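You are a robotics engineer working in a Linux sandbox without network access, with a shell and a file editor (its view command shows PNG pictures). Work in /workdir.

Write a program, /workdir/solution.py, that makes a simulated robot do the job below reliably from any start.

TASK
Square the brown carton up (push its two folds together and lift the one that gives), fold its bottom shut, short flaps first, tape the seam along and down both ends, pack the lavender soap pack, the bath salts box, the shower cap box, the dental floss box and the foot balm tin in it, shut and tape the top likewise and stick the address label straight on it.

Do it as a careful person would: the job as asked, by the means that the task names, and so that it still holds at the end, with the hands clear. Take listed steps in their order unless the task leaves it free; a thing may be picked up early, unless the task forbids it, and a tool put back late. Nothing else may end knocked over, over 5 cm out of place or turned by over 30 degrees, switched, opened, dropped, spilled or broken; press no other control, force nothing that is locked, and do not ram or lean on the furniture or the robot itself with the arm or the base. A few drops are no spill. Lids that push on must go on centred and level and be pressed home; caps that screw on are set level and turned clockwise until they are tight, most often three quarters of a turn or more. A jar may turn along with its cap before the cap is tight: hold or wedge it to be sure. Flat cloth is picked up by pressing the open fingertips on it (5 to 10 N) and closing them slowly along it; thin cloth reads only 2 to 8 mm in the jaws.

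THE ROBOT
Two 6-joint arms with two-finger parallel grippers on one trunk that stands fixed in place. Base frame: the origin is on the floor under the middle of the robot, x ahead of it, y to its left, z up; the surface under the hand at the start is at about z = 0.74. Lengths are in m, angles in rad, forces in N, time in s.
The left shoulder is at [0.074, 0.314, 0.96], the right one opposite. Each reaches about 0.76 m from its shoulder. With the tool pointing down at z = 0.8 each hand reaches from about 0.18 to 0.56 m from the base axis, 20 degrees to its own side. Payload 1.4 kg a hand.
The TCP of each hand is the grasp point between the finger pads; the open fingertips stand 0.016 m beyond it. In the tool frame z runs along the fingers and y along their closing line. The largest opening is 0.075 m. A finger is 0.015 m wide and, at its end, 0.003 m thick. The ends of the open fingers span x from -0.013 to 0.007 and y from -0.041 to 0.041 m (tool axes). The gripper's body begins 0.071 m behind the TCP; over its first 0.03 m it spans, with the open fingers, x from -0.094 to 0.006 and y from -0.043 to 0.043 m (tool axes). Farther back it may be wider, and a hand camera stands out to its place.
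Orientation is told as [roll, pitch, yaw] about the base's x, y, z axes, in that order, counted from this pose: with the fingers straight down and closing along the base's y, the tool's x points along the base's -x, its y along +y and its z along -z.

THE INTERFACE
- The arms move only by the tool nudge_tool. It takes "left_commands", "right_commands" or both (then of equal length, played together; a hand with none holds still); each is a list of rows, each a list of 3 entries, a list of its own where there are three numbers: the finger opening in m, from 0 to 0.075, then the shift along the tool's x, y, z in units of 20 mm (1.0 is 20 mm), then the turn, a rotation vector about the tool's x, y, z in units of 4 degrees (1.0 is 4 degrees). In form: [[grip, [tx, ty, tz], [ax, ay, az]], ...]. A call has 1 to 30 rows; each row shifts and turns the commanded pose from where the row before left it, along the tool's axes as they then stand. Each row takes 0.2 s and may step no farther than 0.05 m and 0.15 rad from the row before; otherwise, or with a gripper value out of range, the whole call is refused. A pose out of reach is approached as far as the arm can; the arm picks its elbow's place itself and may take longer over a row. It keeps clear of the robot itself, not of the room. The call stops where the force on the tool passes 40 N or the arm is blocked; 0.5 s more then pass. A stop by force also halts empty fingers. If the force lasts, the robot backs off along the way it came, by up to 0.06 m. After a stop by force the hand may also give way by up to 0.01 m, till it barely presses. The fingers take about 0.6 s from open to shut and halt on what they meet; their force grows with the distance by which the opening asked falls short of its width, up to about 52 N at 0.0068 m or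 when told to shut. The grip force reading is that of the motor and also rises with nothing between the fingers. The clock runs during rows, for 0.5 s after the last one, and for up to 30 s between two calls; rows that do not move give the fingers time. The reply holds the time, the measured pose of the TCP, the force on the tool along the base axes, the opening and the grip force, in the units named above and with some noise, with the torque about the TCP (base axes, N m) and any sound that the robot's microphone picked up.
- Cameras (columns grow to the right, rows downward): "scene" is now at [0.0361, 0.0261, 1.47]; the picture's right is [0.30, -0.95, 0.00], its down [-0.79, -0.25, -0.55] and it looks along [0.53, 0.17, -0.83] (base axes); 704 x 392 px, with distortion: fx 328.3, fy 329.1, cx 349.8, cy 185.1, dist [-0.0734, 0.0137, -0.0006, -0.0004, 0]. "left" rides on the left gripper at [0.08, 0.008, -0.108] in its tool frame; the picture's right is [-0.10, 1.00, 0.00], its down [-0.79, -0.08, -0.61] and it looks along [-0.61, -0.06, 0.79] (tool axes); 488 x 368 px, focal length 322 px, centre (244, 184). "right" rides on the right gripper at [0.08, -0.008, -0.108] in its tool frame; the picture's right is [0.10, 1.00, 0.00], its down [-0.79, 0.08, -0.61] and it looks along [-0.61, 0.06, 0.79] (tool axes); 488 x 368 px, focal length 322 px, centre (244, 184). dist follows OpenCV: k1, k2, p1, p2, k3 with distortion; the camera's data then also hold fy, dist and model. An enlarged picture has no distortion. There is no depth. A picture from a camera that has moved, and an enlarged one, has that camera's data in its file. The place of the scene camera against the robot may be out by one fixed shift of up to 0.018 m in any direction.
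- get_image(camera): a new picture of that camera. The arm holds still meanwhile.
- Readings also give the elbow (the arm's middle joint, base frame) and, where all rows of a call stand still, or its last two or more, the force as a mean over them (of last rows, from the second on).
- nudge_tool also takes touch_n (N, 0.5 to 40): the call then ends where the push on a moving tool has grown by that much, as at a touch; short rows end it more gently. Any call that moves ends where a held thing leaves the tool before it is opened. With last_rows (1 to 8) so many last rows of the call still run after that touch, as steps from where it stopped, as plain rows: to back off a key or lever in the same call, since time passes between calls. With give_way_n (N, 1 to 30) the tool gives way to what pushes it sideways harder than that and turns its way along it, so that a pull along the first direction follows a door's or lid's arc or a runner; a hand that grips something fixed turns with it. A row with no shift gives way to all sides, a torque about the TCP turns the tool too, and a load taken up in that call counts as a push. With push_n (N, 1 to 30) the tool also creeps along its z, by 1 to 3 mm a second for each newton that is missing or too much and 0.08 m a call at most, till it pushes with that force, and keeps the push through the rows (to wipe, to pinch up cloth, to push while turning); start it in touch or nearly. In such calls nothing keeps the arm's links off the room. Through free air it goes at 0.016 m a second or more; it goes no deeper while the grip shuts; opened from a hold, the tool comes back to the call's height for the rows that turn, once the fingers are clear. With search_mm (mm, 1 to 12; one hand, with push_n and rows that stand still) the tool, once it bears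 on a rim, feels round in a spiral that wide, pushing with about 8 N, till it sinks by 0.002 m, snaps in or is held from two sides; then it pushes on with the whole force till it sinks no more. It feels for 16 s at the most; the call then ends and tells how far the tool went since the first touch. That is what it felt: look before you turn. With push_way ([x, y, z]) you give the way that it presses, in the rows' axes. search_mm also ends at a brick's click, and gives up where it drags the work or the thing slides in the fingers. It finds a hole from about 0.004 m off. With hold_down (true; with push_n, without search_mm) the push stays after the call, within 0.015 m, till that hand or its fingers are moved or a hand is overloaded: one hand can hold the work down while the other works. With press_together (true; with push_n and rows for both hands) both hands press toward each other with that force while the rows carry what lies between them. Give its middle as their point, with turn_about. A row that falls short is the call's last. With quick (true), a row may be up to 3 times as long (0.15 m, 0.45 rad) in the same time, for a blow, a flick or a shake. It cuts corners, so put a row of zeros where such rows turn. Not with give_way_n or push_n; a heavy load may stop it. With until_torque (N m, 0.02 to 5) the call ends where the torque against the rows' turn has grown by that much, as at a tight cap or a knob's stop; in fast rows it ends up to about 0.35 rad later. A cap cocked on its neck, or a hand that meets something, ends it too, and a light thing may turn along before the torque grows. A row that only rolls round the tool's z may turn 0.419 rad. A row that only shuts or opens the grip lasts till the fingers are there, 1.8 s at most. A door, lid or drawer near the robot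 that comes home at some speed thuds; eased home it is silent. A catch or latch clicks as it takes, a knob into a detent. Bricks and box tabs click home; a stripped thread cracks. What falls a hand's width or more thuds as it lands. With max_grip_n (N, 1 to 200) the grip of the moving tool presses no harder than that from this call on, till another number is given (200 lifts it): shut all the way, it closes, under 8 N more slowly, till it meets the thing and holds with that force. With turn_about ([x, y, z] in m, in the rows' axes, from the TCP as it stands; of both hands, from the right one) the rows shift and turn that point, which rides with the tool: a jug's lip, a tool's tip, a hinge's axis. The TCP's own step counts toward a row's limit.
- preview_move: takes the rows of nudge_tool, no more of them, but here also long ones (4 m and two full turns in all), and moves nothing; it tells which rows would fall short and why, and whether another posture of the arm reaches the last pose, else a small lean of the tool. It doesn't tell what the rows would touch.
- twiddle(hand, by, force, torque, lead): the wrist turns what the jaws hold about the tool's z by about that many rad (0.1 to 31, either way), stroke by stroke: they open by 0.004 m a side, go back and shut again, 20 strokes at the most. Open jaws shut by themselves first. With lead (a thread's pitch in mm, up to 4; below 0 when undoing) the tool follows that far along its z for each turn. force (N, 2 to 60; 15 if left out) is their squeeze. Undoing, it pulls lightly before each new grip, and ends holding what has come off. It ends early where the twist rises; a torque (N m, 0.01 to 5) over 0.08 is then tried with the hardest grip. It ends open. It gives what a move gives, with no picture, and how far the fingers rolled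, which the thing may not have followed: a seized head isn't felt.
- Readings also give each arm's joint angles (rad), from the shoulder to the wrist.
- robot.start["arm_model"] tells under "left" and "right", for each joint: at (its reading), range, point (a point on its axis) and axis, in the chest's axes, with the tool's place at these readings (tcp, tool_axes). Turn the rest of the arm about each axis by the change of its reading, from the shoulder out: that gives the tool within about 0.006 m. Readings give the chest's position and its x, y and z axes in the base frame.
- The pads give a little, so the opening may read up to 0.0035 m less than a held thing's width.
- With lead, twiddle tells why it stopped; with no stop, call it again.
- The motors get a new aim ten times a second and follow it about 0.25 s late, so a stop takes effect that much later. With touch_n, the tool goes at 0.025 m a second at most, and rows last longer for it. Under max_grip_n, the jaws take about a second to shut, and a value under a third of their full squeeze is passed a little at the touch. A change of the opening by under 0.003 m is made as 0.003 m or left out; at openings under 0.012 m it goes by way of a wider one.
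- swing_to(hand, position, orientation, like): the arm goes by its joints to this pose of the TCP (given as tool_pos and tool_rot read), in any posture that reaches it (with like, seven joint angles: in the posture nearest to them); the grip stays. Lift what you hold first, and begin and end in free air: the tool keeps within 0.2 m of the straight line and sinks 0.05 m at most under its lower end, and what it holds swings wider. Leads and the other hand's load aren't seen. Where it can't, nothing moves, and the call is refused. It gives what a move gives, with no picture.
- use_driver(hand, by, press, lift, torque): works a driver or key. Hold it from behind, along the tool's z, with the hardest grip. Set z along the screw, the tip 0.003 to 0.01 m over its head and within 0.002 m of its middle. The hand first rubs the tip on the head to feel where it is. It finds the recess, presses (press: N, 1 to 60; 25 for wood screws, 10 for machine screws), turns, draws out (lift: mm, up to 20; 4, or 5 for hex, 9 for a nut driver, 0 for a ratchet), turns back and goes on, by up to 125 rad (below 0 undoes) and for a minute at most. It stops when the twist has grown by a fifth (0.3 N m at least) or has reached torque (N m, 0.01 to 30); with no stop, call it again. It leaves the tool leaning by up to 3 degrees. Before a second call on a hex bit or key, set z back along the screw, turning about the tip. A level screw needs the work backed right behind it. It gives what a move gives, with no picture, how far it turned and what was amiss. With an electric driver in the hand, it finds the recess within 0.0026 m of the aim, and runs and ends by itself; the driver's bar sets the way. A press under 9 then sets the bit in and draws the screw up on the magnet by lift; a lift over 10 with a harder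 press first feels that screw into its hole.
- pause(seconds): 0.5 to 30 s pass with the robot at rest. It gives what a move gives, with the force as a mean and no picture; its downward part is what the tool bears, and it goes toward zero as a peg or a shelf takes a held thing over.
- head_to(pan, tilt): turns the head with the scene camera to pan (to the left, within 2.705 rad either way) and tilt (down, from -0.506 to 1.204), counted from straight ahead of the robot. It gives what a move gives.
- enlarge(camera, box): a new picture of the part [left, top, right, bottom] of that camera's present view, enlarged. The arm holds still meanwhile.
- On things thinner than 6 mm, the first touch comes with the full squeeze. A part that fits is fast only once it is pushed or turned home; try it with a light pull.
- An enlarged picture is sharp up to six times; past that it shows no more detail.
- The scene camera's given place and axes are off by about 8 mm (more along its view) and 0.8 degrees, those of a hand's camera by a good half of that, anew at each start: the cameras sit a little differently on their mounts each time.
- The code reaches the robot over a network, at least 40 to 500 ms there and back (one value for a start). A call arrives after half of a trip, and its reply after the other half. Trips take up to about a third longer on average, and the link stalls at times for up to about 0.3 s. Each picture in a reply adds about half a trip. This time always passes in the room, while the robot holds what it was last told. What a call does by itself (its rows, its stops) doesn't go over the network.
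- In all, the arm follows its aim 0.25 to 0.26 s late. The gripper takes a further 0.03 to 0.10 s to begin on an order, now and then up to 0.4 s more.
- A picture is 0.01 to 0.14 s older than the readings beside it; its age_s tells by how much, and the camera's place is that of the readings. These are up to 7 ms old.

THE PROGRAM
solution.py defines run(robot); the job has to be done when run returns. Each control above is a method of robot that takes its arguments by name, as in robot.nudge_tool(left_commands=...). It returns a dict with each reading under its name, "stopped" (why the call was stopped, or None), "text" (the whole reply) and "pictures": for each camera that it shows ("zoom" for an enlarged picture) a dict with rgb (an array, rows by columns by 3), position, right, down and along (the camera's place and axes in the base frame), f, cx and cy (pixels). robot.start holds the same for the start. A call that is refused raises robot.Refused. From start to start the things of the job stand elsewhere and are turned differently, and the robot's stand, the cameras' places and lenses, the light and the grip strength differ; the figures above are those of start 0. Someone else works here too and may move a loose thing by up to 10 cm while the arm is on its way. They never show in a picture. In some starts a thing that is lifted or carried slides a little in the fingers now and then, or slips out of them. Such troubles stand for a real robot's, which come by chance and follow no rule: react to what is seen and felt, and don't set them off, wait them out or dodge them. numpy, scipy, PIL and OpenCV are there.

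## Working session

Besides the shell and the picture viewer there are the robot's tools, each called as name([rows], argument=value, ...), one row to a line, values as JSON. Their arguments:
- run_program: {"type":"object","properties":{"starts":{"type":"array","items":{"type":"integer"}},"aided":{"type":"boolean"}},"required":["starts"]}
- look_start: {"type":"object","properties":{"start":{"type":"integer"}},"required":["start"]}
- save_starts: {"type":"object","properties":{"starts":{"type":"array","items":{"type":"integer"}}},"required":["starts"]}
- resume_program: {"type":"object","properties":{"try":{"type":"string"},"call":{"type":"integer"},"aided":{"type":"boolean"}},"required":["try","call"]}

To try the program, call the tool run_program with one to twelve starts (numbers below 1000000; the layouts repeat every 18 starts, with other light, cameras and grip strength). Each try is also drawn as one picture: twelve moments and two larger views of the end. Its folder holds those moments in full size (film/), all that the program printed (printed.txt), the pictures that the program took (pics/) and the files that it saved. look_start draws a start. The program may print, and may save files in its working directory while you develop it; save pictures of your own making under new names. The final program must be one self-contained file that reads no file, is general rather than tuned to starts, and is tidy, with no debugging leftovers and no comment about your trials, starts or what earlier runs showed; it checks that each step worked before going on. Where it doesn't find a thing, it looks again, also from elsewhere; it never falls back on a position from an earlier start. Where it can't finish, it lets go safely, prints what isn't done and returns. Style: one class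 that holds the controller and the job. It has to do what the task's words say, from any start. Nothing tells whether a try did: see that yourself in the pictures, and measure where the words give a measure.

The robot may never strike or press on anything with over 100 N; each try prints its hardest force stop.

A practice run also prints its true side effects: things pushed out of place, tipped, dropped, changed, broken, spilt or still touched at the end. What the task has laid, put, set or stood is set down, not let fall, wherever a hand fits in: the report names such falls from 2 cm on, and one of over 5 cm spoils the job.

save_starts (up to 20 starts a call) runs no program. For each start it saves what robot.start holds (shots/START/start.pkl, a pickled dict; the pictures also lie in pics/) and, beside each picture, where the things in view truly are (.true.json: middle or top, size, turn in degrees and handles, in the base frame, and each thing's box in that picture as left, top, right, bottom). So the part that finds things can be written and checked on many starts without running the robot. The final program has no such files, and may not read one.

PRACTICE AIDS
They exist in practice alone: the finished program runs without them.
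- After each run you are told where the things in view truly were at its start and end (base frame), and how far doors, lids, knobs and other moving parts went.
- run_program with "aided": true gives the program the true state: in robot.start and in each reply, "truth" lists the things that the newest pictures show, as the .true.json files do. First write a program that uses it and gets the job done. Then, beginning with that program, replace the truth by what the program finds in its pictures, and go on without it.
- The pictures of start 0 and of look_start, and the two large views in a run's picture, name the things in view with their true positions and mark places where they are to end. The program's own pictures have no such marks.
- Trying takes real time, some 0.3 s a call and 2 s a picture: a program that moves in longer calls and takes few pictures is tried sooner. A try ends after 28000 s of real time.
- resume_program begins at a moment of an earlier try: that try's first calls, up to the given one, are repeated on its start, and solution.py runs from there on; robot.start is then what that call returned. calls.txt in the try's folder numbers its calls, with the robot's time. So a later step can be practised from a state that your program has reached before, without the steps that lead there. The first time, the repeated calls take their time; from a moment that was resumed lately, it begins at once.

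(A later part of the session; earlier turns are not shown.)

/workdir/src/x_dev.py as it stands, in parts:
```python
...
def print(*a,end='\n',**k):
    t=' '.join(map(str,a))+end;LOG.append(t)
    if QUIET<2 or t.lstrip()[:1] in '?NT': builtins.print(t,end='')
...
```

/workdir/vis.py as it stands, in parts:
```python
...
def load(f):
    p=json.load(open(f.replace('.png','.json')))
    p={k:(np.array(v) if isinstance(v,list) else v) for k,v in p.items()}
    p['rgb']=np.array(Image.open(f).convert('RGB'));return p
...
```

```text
truly, at the end (base frame, m): brown carton middle [0.415, -0.064, 0.792], turned 149.0 degrees; address label middle [0.44, -0.03, 0.845], turned -121.0 degrees; blue tape gun middle [0.41, -0.465, 0.769], turned 6.0 degrees; brown carton right wall middle [0.36, 0.059, 0.792], turned to 90.5 degrees (shut 90.0, open 0.0)
truly, parts that move: brown carton back wall turns from 90 (shut) to 0 (open) degrees: 178 at the start, 45 to 178 on the way, 89.5 at the end; brown carton left wall turns from 90 (shut) to 0 (open) degrees: 2 at the start, 2 to 135 on the way, 90.5 at the end; brown carton front bottom flap turns from 90 (shut) to 0 (open) degrees: 0 at the start, -10.2 to 90.3 on the way, 90 at the end; brown carton back bottom flap turns from 90 (shut) to 0 (open) degrees: 0 at the start, -88.9 to 90.3 on the way, 90 at the end; brown carton left bottom flap turns from 90 (shut) to 0 (open) degrees: 0 at the start, -0.3 to 148.2 on the way, 89.7 at the end; brown carton front top flap turns from 90 (shut) to 0 (open) degrees: 0 at the start, -3.9 to 90.3 on the way, 90.2 at the end; brown carton back top flap turns from 90 (shut) to 0 (open) degrees: 0 at the start, -2.5 to 90.4 on the way, 90.3 at the end; brown carton left top flap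 turns from 90 (shut) to 0 (open) degrees: 0 at the start, -20.8 to 134.4 on the way, 89.9 at the end
The carton is packed, taped and labelled.

start 144: the program ran to its end; ended at 1654 s after 674 calls; force stops 0; side effects: none; picture: runs/134_start144/film.png
truly, at the start (base frame, m): lavender soap pack middle [0.359, 0.228, 0.754], turned 113.0 degrees; brown carton inside top [0.49, 0.038, 0.818], turned -108.0 degrees; bath salts box middle [0.518, 0.205, 0.759], turned 156.0 degrees; shower cap box middle [0.473, 0.339, 0.751], turned -20.0 degrees; dental floss box middle [0.552, 0.435, 0.75], turned 173.0 degrees; foot balm tin middle [0.433, 0.469, 0.752], turned 113.0 degrees; brown carton back bottom flap middle [0.401, -0.091, 0.751], turned to 0.0 degrees (shut 90.0, open 0.0); brown carton front bottom flap middle [0.447, 0.051, 0.742], turned to 0.0 degrees (shut 90.0, open 0.0); brown carton back wall middle [0.486, -0.119, 0.751], turned to 178.0 degrees (shut 90.0, open 0.0); brown carton left bottom flap middle [0.462, 0.084, 0.748], turned to 0.0 degrees (shut 90.0, open 0.0); brown carton left wall middle [0.543, 0.057, 0.748], turned to 2.0 degrees (shut 90.0, open 0.0); brown carton back top flap middle [0.57, -0.146, 0.751], turned to 0.0 degrees (shut 90.0, open 0.0); wall lamp plug middle [0.597, 0.612, 1.122], turned -90.0 degrees; brown carton front top flap middle [0.616, -0.003, 0.742], turned to 0.0 degrees (shut 90.0, open 0.0); blue tape gun middle [0.476, -0.358, 0.769], turned 10.0 degrees; brown carton left top flap middle [0.624, 0.031, 0.748], turned to 0.0 degrees (shut 90.0, open 0.0)
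truly, at the end (base frame, m): brown carton middle [0.405, -0.208, 0.792], turned 139.0 degrees; address label middle [0.432, -0.17, 0.845], turned -131.0 degrees; brown carton front top flap middle [0.43, -0.18, 0.843], turned to 90.1 degrees (shut 90.0, open 0.0); blue tape gun middle [0.474, -0.357, 0.769], turned 12.0 degrees; brown carton left top flap middle [0.511, -0.199, 0.839], turned to 89.9 degrees (shut 90.0, open 0.0); brown carton right top flap middle [0.4, -0.102, 0.839], turned to 89.9 degrees (shut 90.0, open 0.0); wall lamp plug middle [0.597, 0.612, 1.122], turned -90.0 degrees; brown carton front bottom flap middle [0.43, -0.18, 0.742], turned to 90.0 degrees (shut 90.0, open 0.0); brown carton left wall middle [0.54, -0.225, 0.792], turned to 90.1 degrees (shut 90.0, open 0.0); brown carton back top flap middle [0.481, -0.122, 0.843], turned to 90.2 degrees (shut 90.0, open 0.0); brown carton right wall middle [0.372, -0.077, 0.792], turned to 90.1 degrees (shut 90.0, open 0.0)
truly, parts that move: brown carton back bottom flap turns from 90 (shut) to 0 (open) degrees: 0 at the start, -85.8 to 90.4 on the way, 90 at the end; brown carton front bottom flap turns from 90 (shut) to 0 (open) degrees: 0 at the start, -11.1 to 90.4 on the way, 90 at the end; brown carton back wall turns from 90 (shut) to 0 (open) degrees: 178 at the start, 45 to 178 on the way, 89.9 at the end; brown carton left bottom flap turns from 90 (shut) to 0 (open) degrees: 0 at the start, -0.2 to 157.5 on the way, 89.7 at the end; brown carton left wall turns from 90 (shut) to 0 (open) degrees: 2 at the start, 2 to 135 on the way, 90.1 at the end; brown carton back top flap turns from 90 (shut) to 0 (open) degrees: 0 at the start, -0.8 to 90.3 on the way, 90.2 at the end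; brown carton front top flap turns from 90 (shut) to 0 (open) degrees: 0 at the start, -3.2 to 90.3 on the way, 90.1 at the end; brown carton left top flap turns from 90 (shut) to 0 (open) degrees: 0 at the start, -19 to 134.1 on the way, 89.9 at the end
The carton is packed, taped and labelled.

start 145: the program ran to its end; ended at 1753 s after 763 calls; force stops 0; side effects: none; picture: runs/134_start145/film.png
truly, at the start (base frame, m): brown carton middle [0.517, -0.131, 0.742], turned -85.0 degrees; lavender soap pack middle [0.289, 0.158, 0.754], turned -56.0 degrees; brown carton inside top [0.473, -0.135, 0.818], turned -85.0 degrees; bath salts box middle [0.363, 0.059, 0.759], turned -101.0 degrees; shower cap box middle [0.474, 0.295, 0.751], turned 76.0 degrees; dental floss box middle [0.406, 0.175, 0.75], turned 119.0 degrees; foot balm tin middle [0.486, 0.14, 0.752], turned 167.0 degrees; address label middle [0.692, -0.28, 0.815], turned -90.0 degrees; brown carton front bottom flap middle [0.428, -0.139, 0.742], turned to 0.0 degrees (shut 90.0, open 0.0); brown carton back bottom flap middle [0.441, -0.288, 0.751], turned to 0.0 degrees (shut 90.0, open 0.0); brown carton left bottom flap middle [0.429, -0.103, 0.748], turned to 0.0 degrees (shut 90.0, open 0.0); brown carton back wall middle [0.53, -0.281, 0.751], turned to 178.0 degrees (shut 90.0, open 0.0); brown carton left wall middle [0.514, -0.096, 0.748], turned to 2.0 degrees (shut 90.0, open 0.0); brown carton front top flap middle [0.605, -0.124, 0.742], turned to 0.0 degrees (shut 90.0, open 0.0); brown carton left top flap middle [0.599, -0.089, 0.748], turned to 0.0 degrees (shut 90.0, open 0.0); brown carton back top flap middle [0.618, -0.273, 0.751],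 turned to 0.0 degrees (shut 90.0, open 0.0)
truly, at the end (base frame, m): brown carton middle [0.408, -0.133, 0.792], turned 155.0 degrees; address label middle [0.429, -0.089, 0.845], turned -113.0 degrees; brown carton front top flap middle [0.424, -0.099, 0.843], turned to 90.2 degrees (shut 90.0, open 0.0); blue tape gun middle [0.552, -0.497, 0.769], turned 16.0 degrees; brown carton right top flap middle [0.373, -0.033, 0.839], turned to 89.9 degrees (shut 90.0, open 0.0)
truly, parts that move: brown carton front bottom flap turns from 90 (shut) to 0 (open) degrees: 0 at the start, -12 to 90.4 on the way, 90 at the end; brown carton back bottom flap turns from 90 (shut) to 0 (open) degrees: 0 at the start, -85.4 to 90.4 on the way, 90 at the end; brown carton left bottom flap turns from 90 (shut) to 0 (open) degrees: 0 at the start, -0.4 to 153.3 on the way, 89.7 at the end; brown carton back wall turns from 90 (shut) to 0 (open) degrees: 178 at the start, 45 to 178 on the way, 89.7 at the end; brown carton left wall turns from 90 (shut) to 0 (open) degrees: 2 at the start, 2 to 135 on the way, 90.3 at the end; brown carton front top flap turns from 90 (shut) to 0 (open) degrees: 0 at the start, -3.3 to 90.3 on the way, 90.2 at the end; brown carton left top flap turns from 90 (shut) to 0 (open) degrees: 0 at the start, -22 to 134.1 on the way, 89.9 at the end; brown carton back top flap turns from 90 (shut) to 0 (open) degrees: 0 at the start, -2.1 to 90.3 on the way, 90.2 at the end
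The carton is packed, taped and labelled.

start 146: the program ran to its end; ended at 1636 s after 738 calls; force stops 0; side effects: none; picture: runs/134_start146/film.png
truly, at the start (base frame, m): brown carton middle [0.298, 0.084, 0.742], turned -95.0 degrees; lavender soap pack middle [0.351, 0.502, 0.754], turned 3.0 degrees; brown carton inside top [0.253, 0.088, 0.818], turned -95.0 degrees; bath salts box middle [0.31, 0.286, 0.759], turned -138.0 degrees; shower cap box middle [0.334, 0.407, 0.751], turned -97.0 degrees; dental floss box middle [0.434, 0.345, 0.75], turned 90.0 degrees; foot balm tin middle [0.254, 0.429, 0.752], turned 131.0 degrees; brown carton left wall middle [0.3, 0.119, 0.748], turned to 2.0 degrees (shut 90.0, open 0.0); brown carton back wall middle [0.286, -0.065, 0.751], turned to 178.0 degrees (shut 90.0, open 0.0); brown carton front bottom flap middle [0.209, 0.092, 0.742], turned to 0.0 degrees (shut 90.0, open 0.0); brown carton left bottom flap middle [0.216, 0.126, 0.748], turned to 0.0 degrees (shut 90.0, open 0.0); brown carton back bottom flap middle [0.197, -0.058, 0.751], turned to 0.0 degrees (shut 90.0, open 0.0); brown carton front top flap middle [0.386, 0.077, 0.742], turned to 0.0 degrees (shut 90.0, open 0.0); brown carton left top flap middle [0.385, 0.113, 0.748], turned to 0.0 degrees (shut 90.0, open 0.0); brown carton back top flap middle [0.374, -0.072, 0.751], turned to 0.0 degrees (shut 90.0, open 0.0); wall lamp plug middle [0.498, 0.662, 1.122], turned -90.0 degrees
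truly, at the end (base frame, m): brown carton middle [0.439, -0.037, 0.792], turned 176.0 degrees; address label middle [0.442, 0.069, 0.845], turned -94.0 degrees; blue tape gun middle [0.396, -0.35, 0.769], turned 29.0 degrees; brown carton back wall middle [0.449, 0.117, 0.792], turned to 90.7 degrees (shut 90.0, open 0.0); brown carton back top flap middle [0.446, 0.079, 0.843], turned to 90.3 degrees (shut 90.0, open 0.0); brown carton right top flap middle [0.37, 0.046, 0.839], turned to 90.0 degrees (shut 90.0, open 0.0); brown carton right wall middle [0.332, 0.048, 0.792], turned to 89.3 degrees (shut 90.0, open 0.0); wall lamp cord middle [0.495, 0.596, 1.343]
truly, parts that move: brown carton left wall turns from 90 (shut) to 0 (open) degrees: 2 at the start, 2 to 135 on the way, 89.3 at the end; brown carton back wall turns from 90 (shut) to 0 (open) degrees: 178 at the start, 45 to 178 on the way, 90.7 at the end; brown carton front bottom flap turns from 90 (shut) to 0 (open) degrees: 0 at the start, -4.5 to 90.3 on the way, 90 at the end; brown carton left bottom flap turns from 90 (shut) to 0 (open) degrees: 0 at the start, -0.2 to 150.4 on the way, 89.7 at the end; brown carton back bottom flap turns from 90 (shut) to 0 (open) degrees: 0 at the start, -76.1 to 90.4 on the way, 90 at the end; brown carton front top flap turns from 90 (shut) to 0 (open) degrees: 0 at the start, -2.7 to 90.3 on the way, 90.2 at the end; brown carton left top flap turns from 90 (shut) to 0 (open) degrees: 0 at the start, -21.5 to 142.7 on the way, 90 at the end; brown carton back top flap turns from 90 (shut) to 0 (open) degrees: 0 at the start, -0.5 to 90.3 on the way, 90.3 at the end
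The carton is packed, taped and labelled.

start 147: the program ran to its end; ended at 1386 s after 655 calls; force stops 0; side effects: none; picture: runs/134_start147/film.png
truly, at the start (base frame, m): lavender soap pack middle [0.339, 0.287, 0.754], turned -87.0 degrees; brown carton inside top [0.336, 0.013, 0.818], turned -77.0 degrees; bath salts box middle [0.438, 0.247, 0.759], turned -167.0 degrees; shower cap box middle [0.44, 0.381, 0.751], turned 96.0 degrees; dental floss box middle [0.333, 0.392, 0.75], turned -95.0 degrees; foot balm tin middle [0.546, 0.271, 0.752], turned 167.0 degrees; brown carton left bottom flap middle [0.288, 0.038, 0.748], turned to 0.0 degrees (shut 90.0, open 0.0); brown carton front bottom flap middle [0.292, 0.003, 0.742], turned to 0.0 degrees (shut 90.0, open 0.0); brown carton left wall middle [0.371, 0.057, 0.748], turned to 2.0 degrees (shut 90.0, open 0.0); brown carton back bottom flap middle [0.325, -0.143, 0.751], turned to 0.0 degrees (shut 90.0, open 0.0); brown carton back wall middle [0.412, -0.124, 0.751], turned to 178.0 degrees (shut 90.0, open 0.0); brown carton left top flap middle [0.454, 0.076, 0.748], turned to 0.0 degrees (shut 90.0, open 0.0); brown carton front top flap middle [0.466, 0.042, 0.742], turned to 0.0 degrees (shut 90.0, open 0.0); brown carton back top flap middle [0.499, -0.104, 0.751], turned to 0.0 degrees (shut 90.0, open 0.0); wall lamp plug middle [0.598, 0.612, 1.122], turned -90.0 degrees
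truly, at the end (base frame, m): brown carton middle [0.3, 0.039, 0.792], turned 105.0 degrees; address label middle [0.365, 0.058, 0.845], turned 15.0 degrees; brown carton right wall middle [0.344, 0.167, 0.792], turned to 90.6 degrees (shut 90.0, open 0.0); brown carton right top flap middle [0.354, 0.13, 0.839], turned to 90.0 degrees (shut 90.0, open 0.0); wall lamp plug middle [0.598, 0.612, 1.122], turned -90.0 degrees; blue tape gun middle [0.553, -0.366, 0.769], turned -10.0 degrees; brown carton front top flap middle [0.336, 0.049, 0.843], turned to 90.2 degrees (shut 90.0, open 0.0); brown carton back top flap middle [0.411, 0.068, 0.843], turned to 90.3 degrees (shut 90.0, open 0.0)
truly, parts that move: brown carton left bottom flap turns from 90 (shut) to 0 (open) degrees: 0 at the start, -0.1 to 145.2 on the way, 89.7 at the end; brown carton front bottom flap turns from 90 (shut) to 0 (open) degrees: 0 at the start, -12.2 to 90.4 on the way, 90 at the end; brown carton left wall turns from 90 (shut) to 0 (open) degrees: 2 at the start, 2 to 135 on the way, 90.6 at the end; brown carton back bottom flap turns from 90 (shut) to 0 (open) degrees: 0 at the start, -87.2 to 90.4 on the way, 90 at the end; brown carton back wall turns from 90 (shut) to 0 (open) degrees: 178 at the start, 45 to 178 on the way, 89.4 at the end; brown carton left top flap turns from 90 (shut) to 0 (open) degrees: 0 at the start, -19.9 to 134.3 on the way, 90 at the end; brown carton front top flap turns from 90 (shut) to 0 (open) degrees: 0 at the start, -2.9 to 90.3 on the way, 90.2 at the end; brown carton back top flap turns from 90 (shut) to 0 (open) degrees: 0 at the start, -1 to 90.3 on the way, 90.3 at the end
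The carton is packed, taped and labelled.

start 148: the program ran to its end; ended at 1586 s after 721 calls; force stops 0; side effects: none; picture: runs/134_start148/film.png
truly, at the start (base frame, m): lavender soap pack middle [0.452, 0.09, 0.754], turned 168.0 degrees; brown carton inside top [0.483, -0.123, 0.818], turned -110.0 degrees; bath salts box middle [0.505, 0.294, 0.759], turned 38.0 degrees; shower cap box middle [0.504, 0.202, 0.751], turned -28.0 degrees; dental floss box middle [0.374, 0.248, 0.75], turned -8.0 degrees; foot balm tin middle [0.4, 0.169, 0.752], turned -94.0 degrees; address label middle [0.714, -0.321, 0.815], turned -95.0 degrees; brown carton right bottom flap middle [0.38, -0.282, 0.744], turned to -0.0 degrees (shut 90.0, open 0.0); brown carton back bottom flap middle [0.389, -0.248, 0.751], turned to 0.0 degrees (shut 90.0, open 0.0); wall lamp plug middle [0.598, 0.462, 1.122], turned -90.0 degrees; brown carton right wall middle [0.46, -0.312, 0.744], turned to 2.0 degrees (shut 90.0, open 0.0); brown carton back wall middle [0.472, -0.279, 0.751], turned to 178.0 degrees (shut 90.0, open 0.0); brown carton right top flap middle [0.54, -0.341, 0.744], turned to -0.0 degrees (shut 90.0, open 0.0); brown carton back top flap middle [0.555, -0.31, 0.751], turned to 0.0 degrees (shut 90.0, open 0.0); blue tape gun middle [0.608, -0.544, 0.769], turned 7.0 degrees
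truly, at the end (base frame, m): brown carton middle [0.414, -0.17, 0.792], turned 145.0 degrees; address label middle [0.444, -0.133, 0.845], turned -124.0 degrees; wall lamp plug middle [0.598, 0.462, 1.122], turned -90.0 degrees; brown carton front top flap middle [0.436, -0.139, 0.843], turned to 90.2 degrees (shut 90.0, open 0.0); brown carton left top flap middle [0.519, -0.149, 0.839], turned to 90.0 degrees (shut 90.0, open 0.0); brown carton right top flap middle [0.397, -0.066, 0.839], turned to 90.0 degrees (shut 90.0, open 0.0); brown carton front bottom flap middle [0.436, -0.139, 0.742], turned to 90.0 degrees (shut 90.0, open 0.0); brown carton back top flap middle [0.481, -0.076, 0.843], turned to 90.3 degrees (shut 90.0, open 0.0); brown carton left wall middle [0.55, -0.171, 0.792], turned to 90.5 degrees (shut 90.0, open 0.0); brown carton right wall middle [0.366, -0.044, 0.792], turned to 90.5 degrees (shut 90.0, open 0.0)
truly, parts that move: brown carton right bottom flap turns from 90 (shut) to 0 (open) degrees: -0 at the start, -0.1 to 153.2 on the way, 89.7 at the end; brown carton back bottom flap turns from 90 (shut) to 0 (open) degrees: 0 at the start, -74.7 to 90.4 on the way, 90 at the end; brown carton right wall turns from 90 (shut) to 0 (open) degrees: 2 at the start, 2 to 135 on the way, 90.5 at the end; brown carton back wall turns from 90 (shut) to 0 (open) degrees: 178 at the start, 45 to 178 on the way, 89.5 at the end; brown carton right top flap turns from 90 (shut) to 0 (open) degrees: -0 at the start, -17 to 143.6 on the way, 90 at the end; brown carton back top flap turns from 90 (shut) to 0 (open) degrees: 0 at the start, -1.2 to 90.3 on the way, 90.3 at the end; brown carton left bottom flap turns from 90 (shut) to 0 (open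) degrees: 0 at the start, -0.1 to 152.9 on the way, 89.7 at the end; brown carton front bottom flap turns from 90 (shut) to 0 (open) degrees: 0 at the start, -7 to 90.4 on the way, 90 at the end
The carton is packed, taped and labelled.
```

```bash
cd /workdir; ls runs/134_start137 runs/134_start137/film; ls runs/134_start137/pics | wc -l; ls runs/134_start137/pics | tail -12; cat pl.py mont.py; tail -3 runs/134_start137/calls.txt
```

```text
runs/134_start137:
calls.txt
film
film.png
pics
printed.txt
solution.py

runs/134_start137/film:
00_0s.png
01_49s.png
02_85s.png
03_155s.png
04_263s.png
05_384s.png
06_611s.png
07_796s.png
08_988s.png
09_1226s.png
10_1436s.png
11_1688s.png
262
766_zoom.json
766_zoom.png
769_right.json
769_right.png
785_zoom.json
785_zoom.png
799_zoom.json
799_zoom.png
801_right.json
801_right.png
813_zoom.json
813_zoom.png
import sys,glob,json
d=glob.glob('/workdir/runs/'+sys.argv[1]+'*')[0];a,b=map(float,sys.argv[2:4])
L=[l.split() for l in open(d+'/calls.txt')];L=[l for l in L if l[3] in('get_image','enlarge')]
F=[f for f in sorted(glob.glob(d+'/pics/*.png'),key=lambda f:int(f.split('/')[-1].split('_')[0])) if '/000_' not in f]
print(len(L),len(F),file=sys.stderr)
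print(*[f'{f.split("/")[-1]}@{l[1]}' for l,f in zip(L,F) if a<=float(l[1])<=b])
import sys
from PIL import Image, ImageDraw
def mont(files,out,cols=2,scale=1.0,labels=True):
    ims=[Image.open(f).convert('RGB') for f in files]
    ims=[i.resize((int(i.width*scale),int(i.height*scale)),Image.LANCZOS) for i in ims]
    w=max(i.width for i in ims);h=max(i.height for i in ims)
    rows=(len(ims)+cols-1)//cols
    W=Image.new('RGB',(w*cols,h*rows))
    for k,i in enumerate(ims):
        if labels: ImageDraw.Draw(i).text((3,3),'/'.join(files[k].split('/')[-3:]).replace('/pics',''),fill=(255,255,0))
        W.paste(i,((k%cols)*w,(k//cols)*h))
    W.save(out)
if __name__=='__main__':
    mont(sys.argv[4:],sys.argv[1],int(sys.argv[2]),float(sys.argv[3]))
750 1686.5 s nudge_tool
751 1687.5 s swing_to
752 1687.7 s enlarge
```

View /workdir/runs/134_start137/film.png

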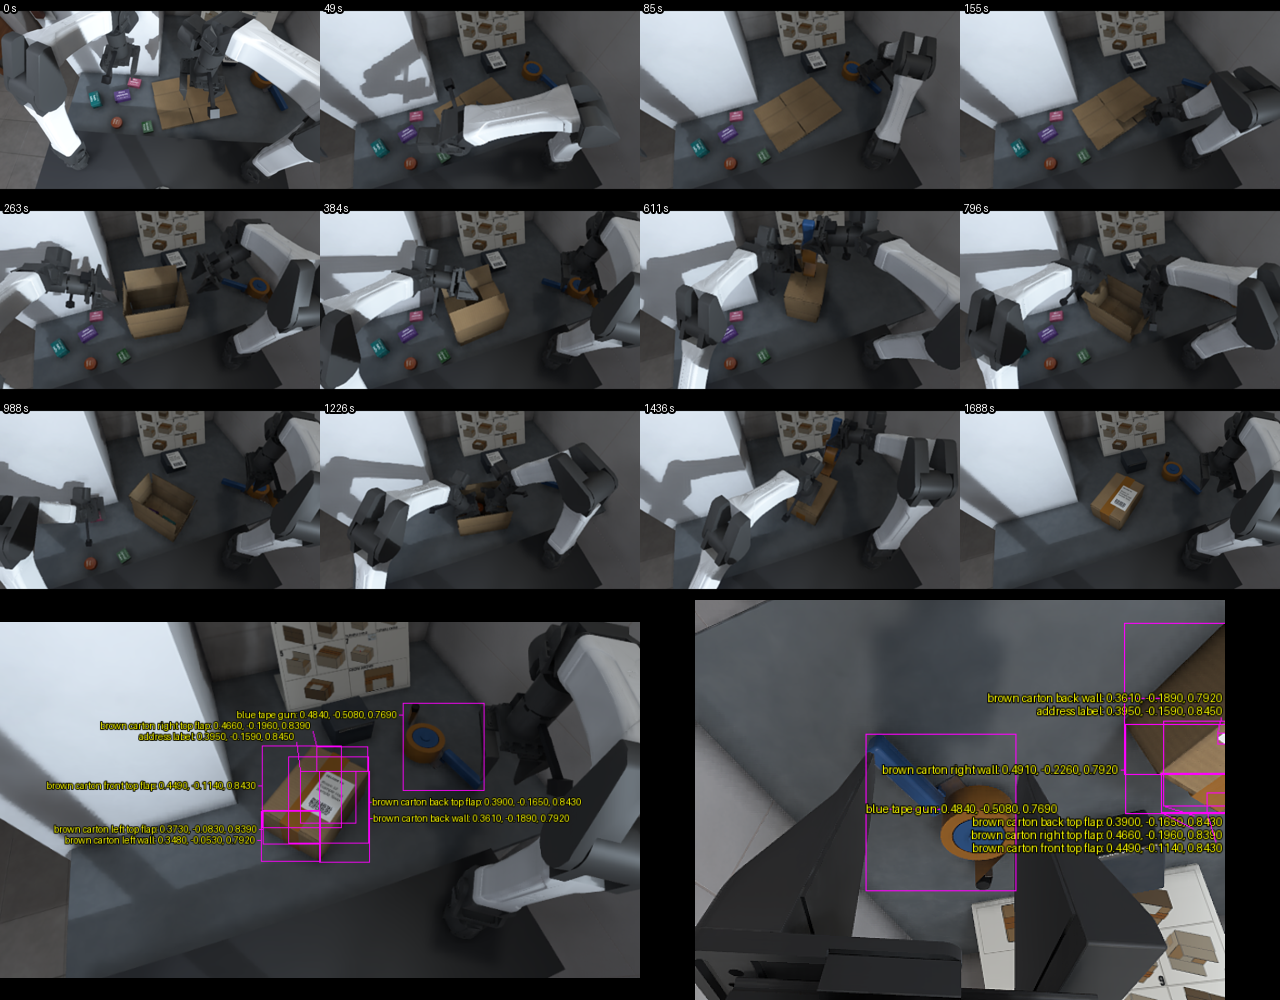

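```bash
cd /workdir && cat runs/134_start137/pics/785_zoom.json; echo; python3 - <<'E'
import glob,json
d='/workdir/runs/134_start137'
L=[l.split() for l in open(d+'/calls.txt')];L=[l for l in L if l[3] in('get_image','enlarge')]
F=[f for f in sorted(glob.glob(d+'/pics/*.png'),key=lambda f:int(f.split('/')[-1].split('_')[0])) if '/000_' not in f]
for l,f in zip(L,F):
    if 'zoom' in f:
        j=json.load(open(f[:-3]+'json'));print(f.split('/')[-1][:3],l[1],round(j['f']),end=' | ')
E
```

```text
{"position": [0.0349, -0.0263, 1.4688], "right": [-0.3096, -0.9509, 0.0], "down": [-0.8002, 0.2606, -0.5401], "along": [0.5136, -0.1672, -0.8416], "f": 927.0, "cx": 359.0, "cy": 200.4, "age_s": 0.104}
008 9.4 339 | 011 11.8 580 | 012 12.2 651 | 051 73.4 651 | 052 77.6 339 | 053 78.1 575 | 054 78.4 694 | 071 105.6 802 | 073 106.0 666 | 074 106.4 670 | 088 132.1 666 | 104 173.7 586 | 121 222.7 592 | 134 251.1 559 | 138 263.7 559 | 155 301.7 559 | 168 334.4 557 | 181 367.9 554 | 194 404.8 545 | 206 435.1 614 | 219 469.8 611 | 231 509.4 609 | 242 539.8 666 | 343 686.8 609 | 344 687.6 871 | 366 738.8 597 | 382 778.0 620 | 385 788.6 621 | 393 808.1 621 | 394 809.3 1060 | 411 843.6 621 | 412 844.6 836 | 413 845.0 1062 | 423 864.2 621 | 424 865.3 621 | 425 866.4 836 | 433 883.5 1060 | 437 890.1 571 | 438 890.5 1044 | 454 923.4 621 | 455 924.5 836 | 467 949.8 626 | 478 975.8 623 | 479 977.0 1107 | 493 1004.2 1070 | 511 1045.9 623 | 512 1047.1 835 | 513 1047.5 959 | 526 1079.8 1047 | 544 1119.2 623 | 545 1120.2 835 | 546 1120.6 972 | 562 1157.0 623 | 563 1158.1 835 | 575 1185.5 620 | 578 1197.9 620 | 598 1241.9 620 | 610 1273.2 620 | 623 1308.9 615 | 635 1341.7 615 | 647 1383.7 662 | 657 1409.8 717 | 754 1555.0 655 | 755 1555.8 942 | 756 1556.2 1292 | 766 1585.7 645 | 785 1626.5 927 | 799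 1661.1 927 | 813 1687.7 797 | 
```

```bash
cd /workdir && cat > ver.py <<'E'
import glob,json,sys,cv2,numpy as np
from PIL import Image,ImageDraw
run=sys.argv[1];out={'bottom':[],'packed':[],'top':[]}
for d in sorted(glob.glob(f'/workdir/runs/{run}_start*')):
    F=[f for f in sorted(glob.glob(d+'/pics/*zoom.png'),key=lambda f:int(f.split('/')[-1].split('_')[0]))]
    n=[int(f.split('/')[-1].split('_')[0]) for f in F];fs=[json.load(open(f[:-3]+'json'))['f'] for f in F]
    gaps=[i for i in range(1,len(F)) if n[i]-n[i-1]>70]
    if len(gaps)<2: print(d,'few',gaps);continue
    def tape(i):
        return next(k for k in range(i,len(F)) if fs[k]>fs[i]*1.25)
    print(d[-8:],'tape passes',len(gaps))
    lab=[k for k in range(gaps[-1],len(F)-1) if abs(fs[k]-fs[tape(gaps[-1])])<80][-1]
    pk=[k for k in range(gaps[0],gaps[-1]) if 1.3<fs[k]/fs[k-1]<1.4 and n[k]-n[k-1]==1][-1]
    for key,k in (('bottom',tape(gaps[0])),('packed',pk),('top',lab)):
        im=Image.open(F[k]).convert('RGB');w,h=im.size;s=min(w,h);im=im.crop(((w-s)//2,0,(w+s)//2,s)).resize((330,330),Image.LANCZOS)
        im=Image.fromarray((255*(np.array(im)/255.)**.7).astype('uint8'));ImageDraw.Draw(im).text((3,3),d.split('start')[1]+' '+str(n[k]),fill=(255,255,0));out[key].append(im)
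for key,ims in out.items():
    W=Image.new('RGB',(1320,330*((len(ims)+3)//4)))
    for k,i in enumerate(ims): W.paste(i,(k%4*330,k//4*330))
    W.save(f'/workdir/v/{key}.png')
E
python3 ver.py 134
```

```text
start137 tape passes 2
start138 tape passes 2
start139 tape passes 2
start140 tape passes 2
start141 tape passes 2
start142 tape passes 3
start143 tape passes 2
start144 tape passes 2
start145 tape passes 2
start146 tape passes 2
start147 tape passes 2
start148 tape passes 2
```

View /workdir/v/bottom.png

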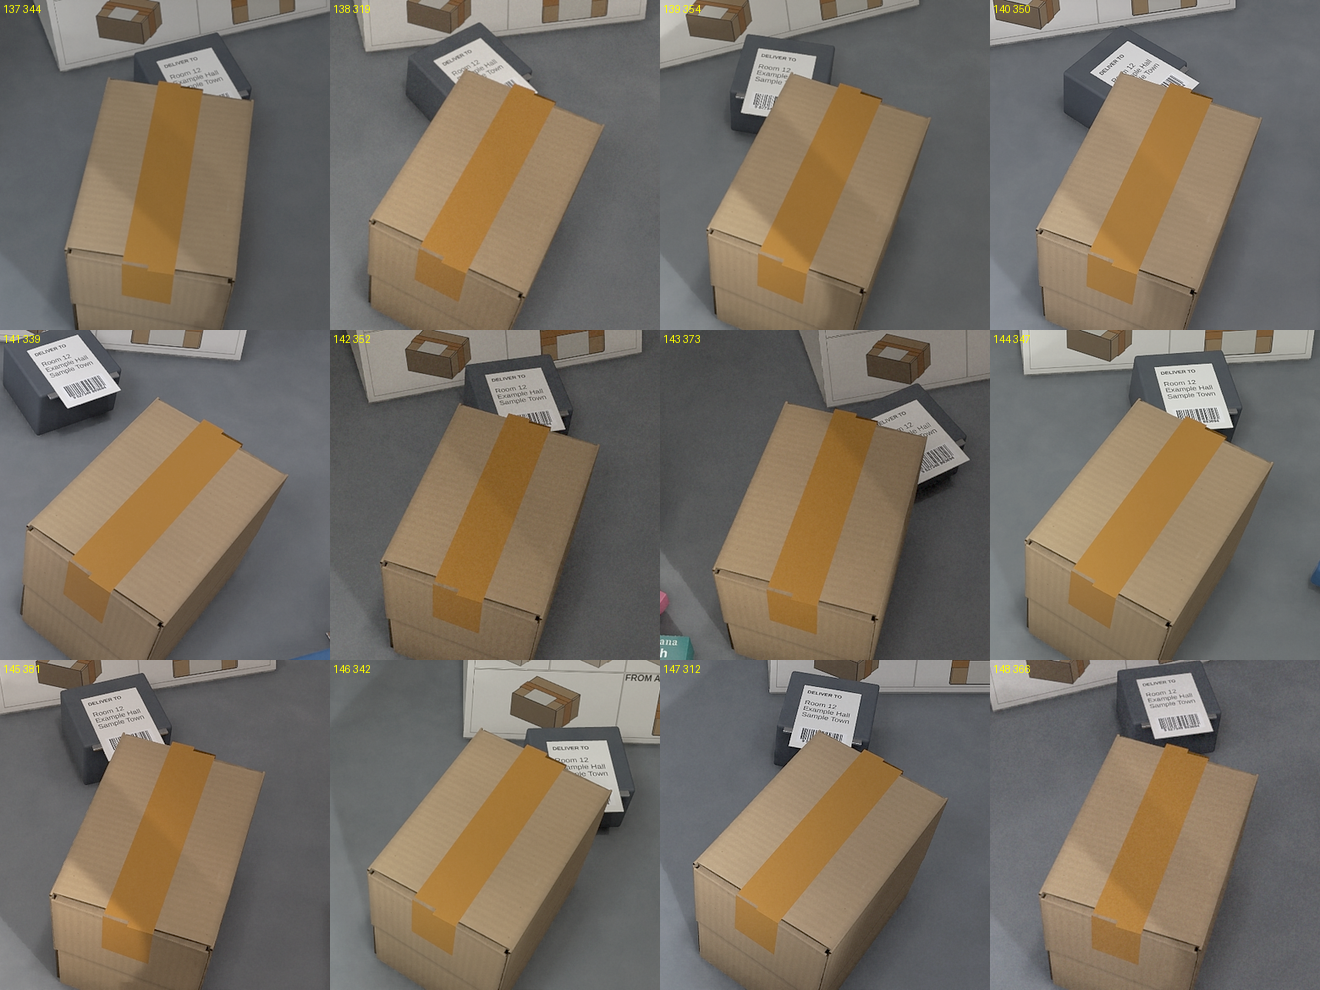

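View /workdir/v/packed.png

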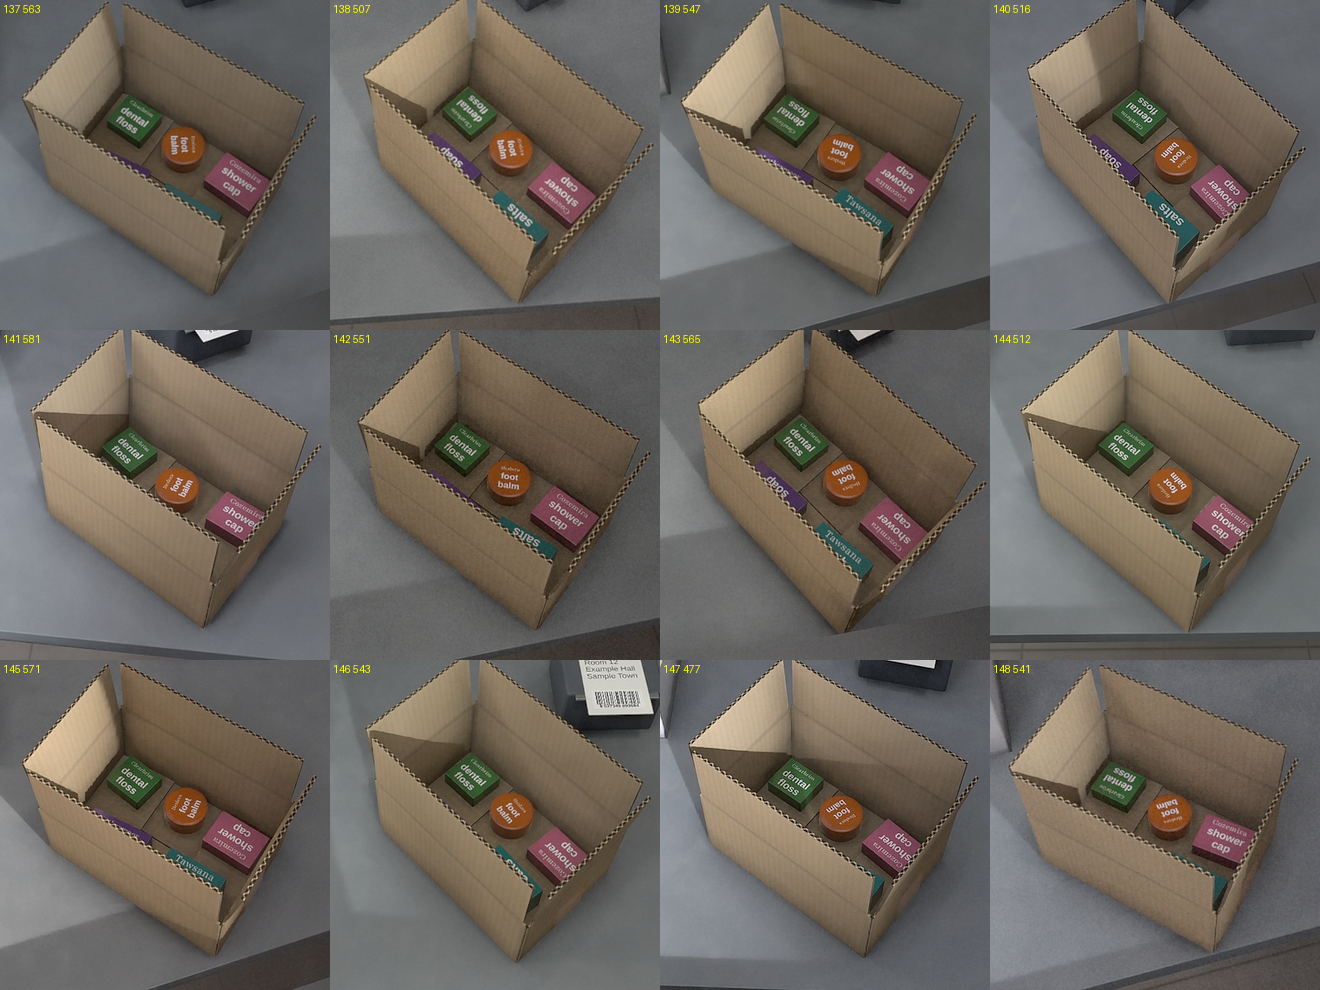

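View /workdir/v/top.png

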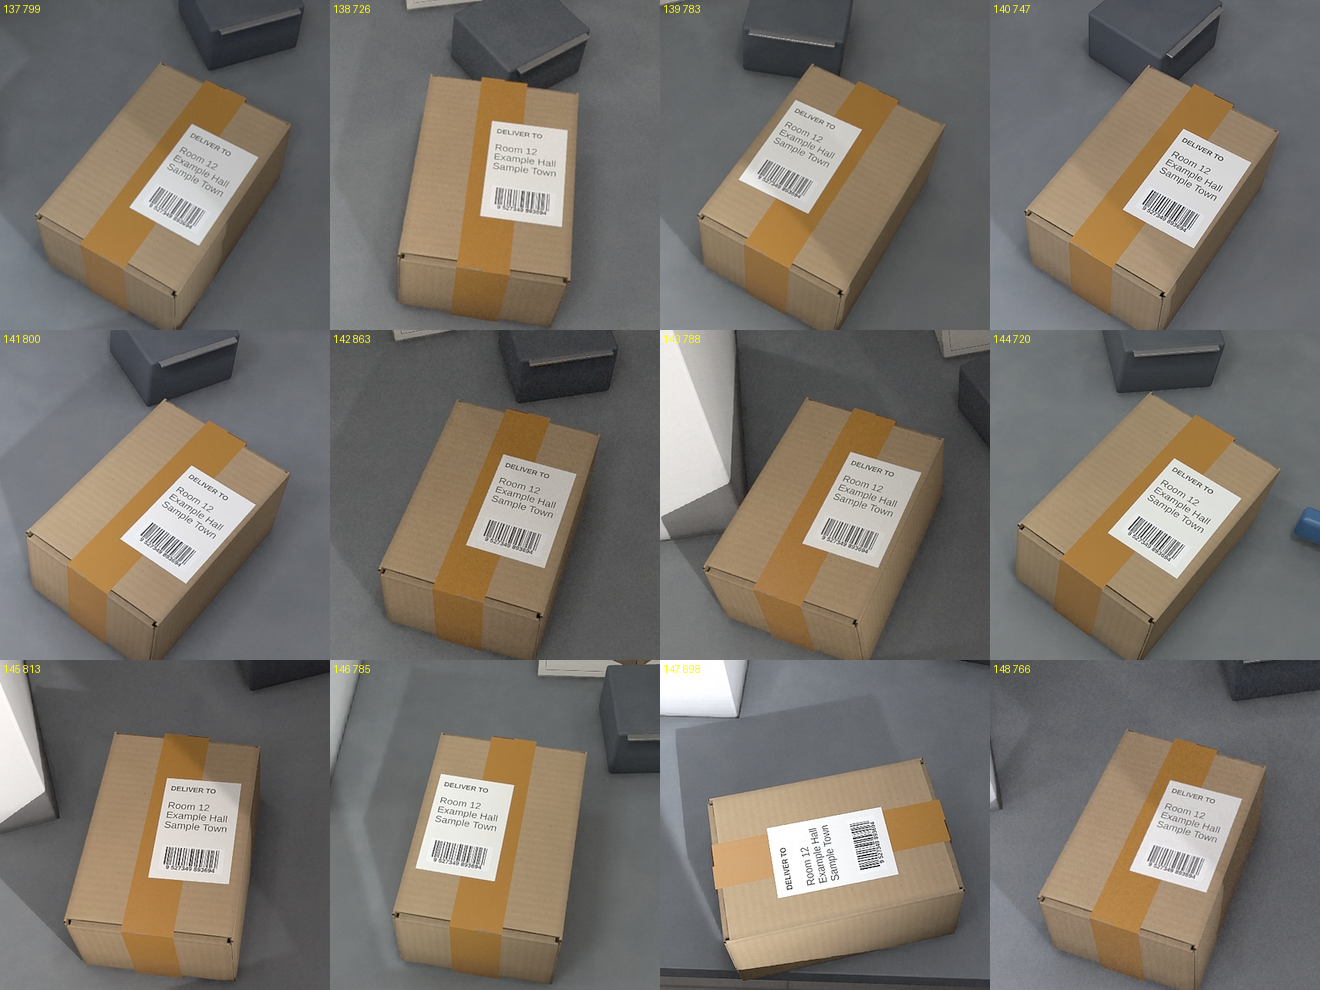

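look_start(start=6)

```text
clock: 0.0
left_tool_pos: [0.3137, 0.3472, 0.9531]
left_tool_rot: [0.01, 0.021, 0.005]
left_force: [1.2, -0.3, -0.1]
left_moment: [0.02, 0.02, 0.01]
left_grip_width: 0.0749
left_finger_force: 0.0
left_joint angles: [-0.15, 0.136, 0.0, 1.791, 1.234, 1.585, -0.147]
left_elbow: [0.115, 0.3081, 1.2222]
right_tool_pos: [0.2734, -0.2848, 0.9927]
right_tool_rot: [0.012, -0.014, 0.002]
right_force: [0.1, 0.3, 0.0]
right_moment: [0.0, -0.02, -0.01]
right_grip_width: 0.0749
right_finger_force: 0.0
right_joint angles: [0.052, -0.066, 0.0, 1.838, 1.356, 1.56, 0.051]
right_elbow: [0.062, -0.2999, 1.2231]
chest position: [-0.0001, -0.0001, 0.96]
chest axes: [[1.0, 0.0, 0.0], [0.0, 1.0, 0.0], [0.0, 0.0, 1.0]]
head pan, tilt: [-0.85, 1.192]
pictures: runs/135_start6/pics/000_scene.png, runs/135_start6/pics/000_right.png, runs/135_start6/pics/000_left.png
```

```bash
cd /workdir && cat src/c_finding.py; ls shots | head -50 | tr '\n' ' '; ls -d runs/*start6 runs/*start24
```

```text
    # ---------------------------------------------------------------- finding things

    def fit_room(self, picture):
        """The workplace's frame that fits the lines in a picture best, and how well (1 is perfect)."""
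        logs = np.log(cv2.GaussianBlur(picture['rgb'], (0, 0), 1.2) + 4)
        signs = np.dstack([logs.mean(2) / 0.5, (logs[..., 0] - logs[..., 2]) / 0.1])
        signs[picture['clear'] < 1] = np.nan
        grid = np.arange(-1.2, 1.2, 0.005)
        plan = sample(signs, project(picture, vec(grid[:, None], grid, TABLE)), np.nan)
        points, outward, kinds = np.hstack([np.broadcast_arrays(np.linspace(a, b, count),
                                                                1j * (a - b) / abs(a - b), kind)
                                            for a, b, count, kind in TABLE_LINES])

        def beside(x, y, yaw, gap):
            cells = (x + 1j * y + np.exp(1j * yaw * DEG) * (points + gap * outward)) / 0.005 + 240.5 + 240.5j
            return plan[(*(np.clip(part, 0, 479).astype(int) for part in (cells.real, cells.imag)),
                         kinds.real.astype(int))]

        def rating(*frame, gaps=(0.006, 0.016)):
            steps = [beside(*frame, gap) - beside(*frame, -gap) for gap in gaps]
            return np.nan_to_num(np.clip(steps, -1, 1)).mean((0, -1))

        frames = vec(*np.meshgrid(np.arange(0.2, 0.8, 0.02), np.arange(-0.5, 0.5, 0.02), np.arange(-60, 61, 4)))
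        rates = np.array([rating(*part.reshape(-1, 3).T[..., None], gaps=[0.02]) for part in frames])
        likely, leeway = frames.reshape(-1, 3)[np.argsort(-rates.ravel())[:4]], vec(0.03, 0.03, 5)
        frame, rate = max((self.search(rating, np.c_[one - leeway, one + leeway]) for one in likely),
                          key=lambda fit: fit[1])
        return flat_pose(*frame), rate / max(np.isfinite(beside(*frame, 0.016) - beside(*frame, -0.016)).mean(), 0.65)

    def on_table(self, points):
        """How far points lie within the table's open edges."""
        x, y, _ = np.moveaxis(apply(inv(self.table), points), -1, 0)
        return np.minimum(x - TABLE_FRONT, TABLE_LEFT - y)

    def locate(self, name, picture, shape=None):
        """The pose of a thing on the table, or None. Goods that have been gripped may have fallen onto another face."""
        if name not in GOODS:
            misfit, T = self.match(name, picture, LOOKS[name][3] if shape is None else shape)
        else:
            faces = ([0, 1, 2], [0, 2, 1], [1, 2, 0]) if name in self.homes else ()
            sizes = [self.sizes[name]] + [GOODS[name][face] for face in faces]
            fits = [self.match(name, picture, hull_of(name, size)) for size in sizes]
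            best = np.argmin([misfit * (1.4 if k else 1) for k, (misfit, _) in enumerate(fits)])
            misfit, T = fits[best]
            if misfit < 0.06:
                self.sizes[name] = sizes[best]
            if best: print('?face', name, r1(sizes[best]), r1([f[0] for f in fits]))
        self.misfit = misfit
        return T if misfit < 0.06 else None

    def match(self, name, picture, shape):
        """The misfit and the pose with which a shape (points of its hull) best covers a patch of a thing's colour."""
        hue, spread, levels, _ = LOOKS[name]
        hues, saturation, light = colours(picture['rgb'])
        rows, columns = np.indices(light.shape)
        ground, spots = (on_level(picture, vec(columns, rows), TABLE + z) for z in (0, shape[:, 2].max()))
        inside = (np.maximum(self.on_table(ground), self.on_table(spots)) > -0.04) & (picture['clear'] > 0)
        inside &= block_distance(self.room['furniture'][0], spots) > -0.06
        inside &= apply(inv(self.table), spots)[..., 0] < TABLE_BACK + 0.06
        if name == 'label':
            strength = np.exp(light - np.median(light[inside & (saturation < 0.25)])) * (saturation < 0.3)
        else:
            strength = saturation * (np.abs(wrap(hues - hue)) < spread) * ((saturation < 0.78) | (name != 'carton'))
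        area, fits = cv2.contourArea(cv2.convexHull(shape[:, :2].astype(np.float32))), []
        link = int(picture['f'] * (0.06 if name == 'gun' else 0.006) / (picture['pose'][2, 3] - TABLE)) + 1
        for level in levels:
            mask = cv2.morphologyEx((inside & (strength > level)).astype(np.uint8), cv2.MORPH_OPEN, np.ones((3, 3)))
            count, groups, stats, _ = cv2.connectedComponentsWithStats(cv2.dilate(mask, np.ones((link, link))))
            for group in 1 + np.argsort(-stats[1:, cv2.CC_STAT_AREA])[:8]:
                pixels = cv2.convexHull(cv2.findNonZero(mask * (groups == group)))[:, 0]
                covered = cv2.contourArea(spots[pixels[:, 1], pixels[:, 0], :2].astype(np.float32))
                if 0.3 < covered / area < 3.5:
                    T, misfit, plain = fit_hull(picture, pixels.astype(float), shape)
                    fits.append((misfit / np.sqrt(area) + 0.03 * (1 - plain), T))
        misfit, T = min(fits, key=lambda fit: fit[0], default=(1, None))
        return misfit, T if T is None else self.right_way_round(name, picture, light, T)

    def right_way_round(self, name, picture, light, T):
        """Turns a pose round where the dark mark lies at the other end: the carton's slots, the label's feeder."""
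        if name == 'carton':
            marks = vec(np.linspace(-0.047, -0.023, 25)[:, None], np.r_[-0.115:-0.06:0.005, 0.06:0.115:0.005], 0.008)
        elif name == 'label':
            marks = vec(np.linspace(-0.046, -0.034, 7)[:, None], np.linspace(-0.025, 0.025, 40), FEEDER_TOP)
        else:
            return T

        def mark(T):
            pixels = project(picture, apply(T, marks))
            values = np.where(sample(picture['clear'], pixels) > 0.99, sample(light, pixels), np.nan)
            if name == 'label':
                return np.nan_to_num(np.abs(np.diff(values))).mean()
            return np.nan_to_num(values[:-10] + values[10:] - 2 * values[5:-5]).mean(1).max()

        return max(T, T @ spun(Z, 180), key=mark)

    def put(self, name, T):
        self.things[name] = T
        if name == 'carton':
            self.carton = lying(*T[:2, 3], yaw_of(T))
        else:
            self.room[name] = placed(T, SHAPES.get(name) or [box_of(self.sizes[name])])

    def views(self, name):
        """Pictures in which to look for a thing: where it was, then all over the table, then from the hands."""
        spots = apply(self.table, vec(-0.08, vec(-0.2, 0.2, -0.6), 0))
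        if name in self.things:
            yield self.scene_picture(place(self.things[name]), 0.24 if name in ('carton', 'gun') else 0.15)
            spots = np.vstack([place(self.things[name]), spots])
        self.park(*HANDS)
        for spot in spots:
            yield self.scene_picture(spot, 0.28)
        for spot in spots:
            hand = 'left' if spot[1] > 0 else 'right'
            for q in self.viewpoints(hand, spot, 2):
                self.travel(hand, forward(hand, q))
                yield self.hand_picture(hand)
            self.park(hand)

    def find(self, name):
        """The pose of a thing on the table, from new pictures."""
        for picture in self.views(name):
            T = self.locate(name, picture)
            if T is not None:
                self.put(name, T)
                self.dfound(name, picture)
                return T
        raise Trouble(f'the {name} is nowhere to be seen')

    def still_there(self, name, hand):
        """Takes a close look from the hand that is about to take a thing, and tells whether it lies as expected.

        Where that look does not show one of the goods well, the hand makes way for the scene camera and comes back.
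        """
        part, offset = ('handle', moved(-0.088, HANDLE_Y, 0)) if name == 'gun' else (name, np.eye(4))
        before, size, hover = self.things[name] @ offset, self.sizes.get(name, Y), self.aimed(hand)

        def accepted(T, leeway):
            if T is None or self.sizes.get(name, Y) is not size:
                return False
            period = 1 if size[0] == size[1] else 90 if 0 < size[0] - size[1] < 0.006 else 180
            turn = wrap(yaw_of(T) - yaw_of(before), period)
            if np.linalg.norm(place(T) - place(before)) > leeway or abs(turn) > 12:
                return False
            self.put(name, flat_pose(*T[:2, 3], yaw_of(before) + turn) @ inv(offset))
            return True

        picture = self.hand_picture(hand)
        if accepted(close := self.locate(part, picture), 0.03):
            self.dfound(name, picture)
            return True
        print('?still', name, close is not None and r1(place(close) - place(before)), self.misfit)
        self.park(hand)
        if accepted(self.find(name) @ offset, 0.008) and close is None and name in GOODS:
            self.travel(hand, hover)
            return True
        return False

    def find_room(self):
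        table, rate = self.fit_room(self.scene_picture())
        print('!room', r1(table[:2, 3]), r1([yaw_of(table), rate * 100], 1))
        found = rate > 0.55 - 0.025 * self.failures
        if found:
            self.table, self.room['furniture'] = table, placed(table, FURNITURE)
        return found

    def look_round(self):
        """Finds the workplace, calibrates arms and cameras, and finds all the things of the job."""
        self.park(*HANDS)
        for pan in (self.state['head pan, tilt'][0], 0, -0.8, 0.8):
            self.turn_head(pan)
            if self.find_room():
                break
        else:
            raise Trouble('the table is nowhere to be seen')
        x, y, _ = apply(self.table, (-0.08, -0.19, 0))
        self.turn_head(np.arctan2(y, x))
        self.room['unknown'] = [block((TABLE_FRONT, -1, 0), (1, TABLE_LEFT, 0.08), self.table)]
        for _ in range(3):
            self.find('carton')
            if self.calibrate():
                break
        else:
            raise Trouble('the cameras do not agree on where the carton is')
        self.find_room()
        pictures = [self.scene_picture(apply(self.table, (x, y, 0)), 0.27) for x, y in ((-0.15, 0.17), (0, -0.5))]
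        for name in THINGS:
            T = self.locate(name, pictures[name not in GOODS])
            if T is None:
                self.find(name)
            else:
                self.put(name, T)
                self.dfound(name, pictures[name not in GOODS])
        del self.room['unknown']

0 1 10 11 12 13 14 15 16 17 18 19 2 20 21 22 23 24 25 26 27 28 29 3 30 31 32 33 34 35 4 5 6 7 8 9 runs/101_start6
runs/102_start6
runs/109_start6
runs/117_start6
runs/121_start6
runs/135_start6ls: cannot access 'runs/*start24': No such file or directory
```

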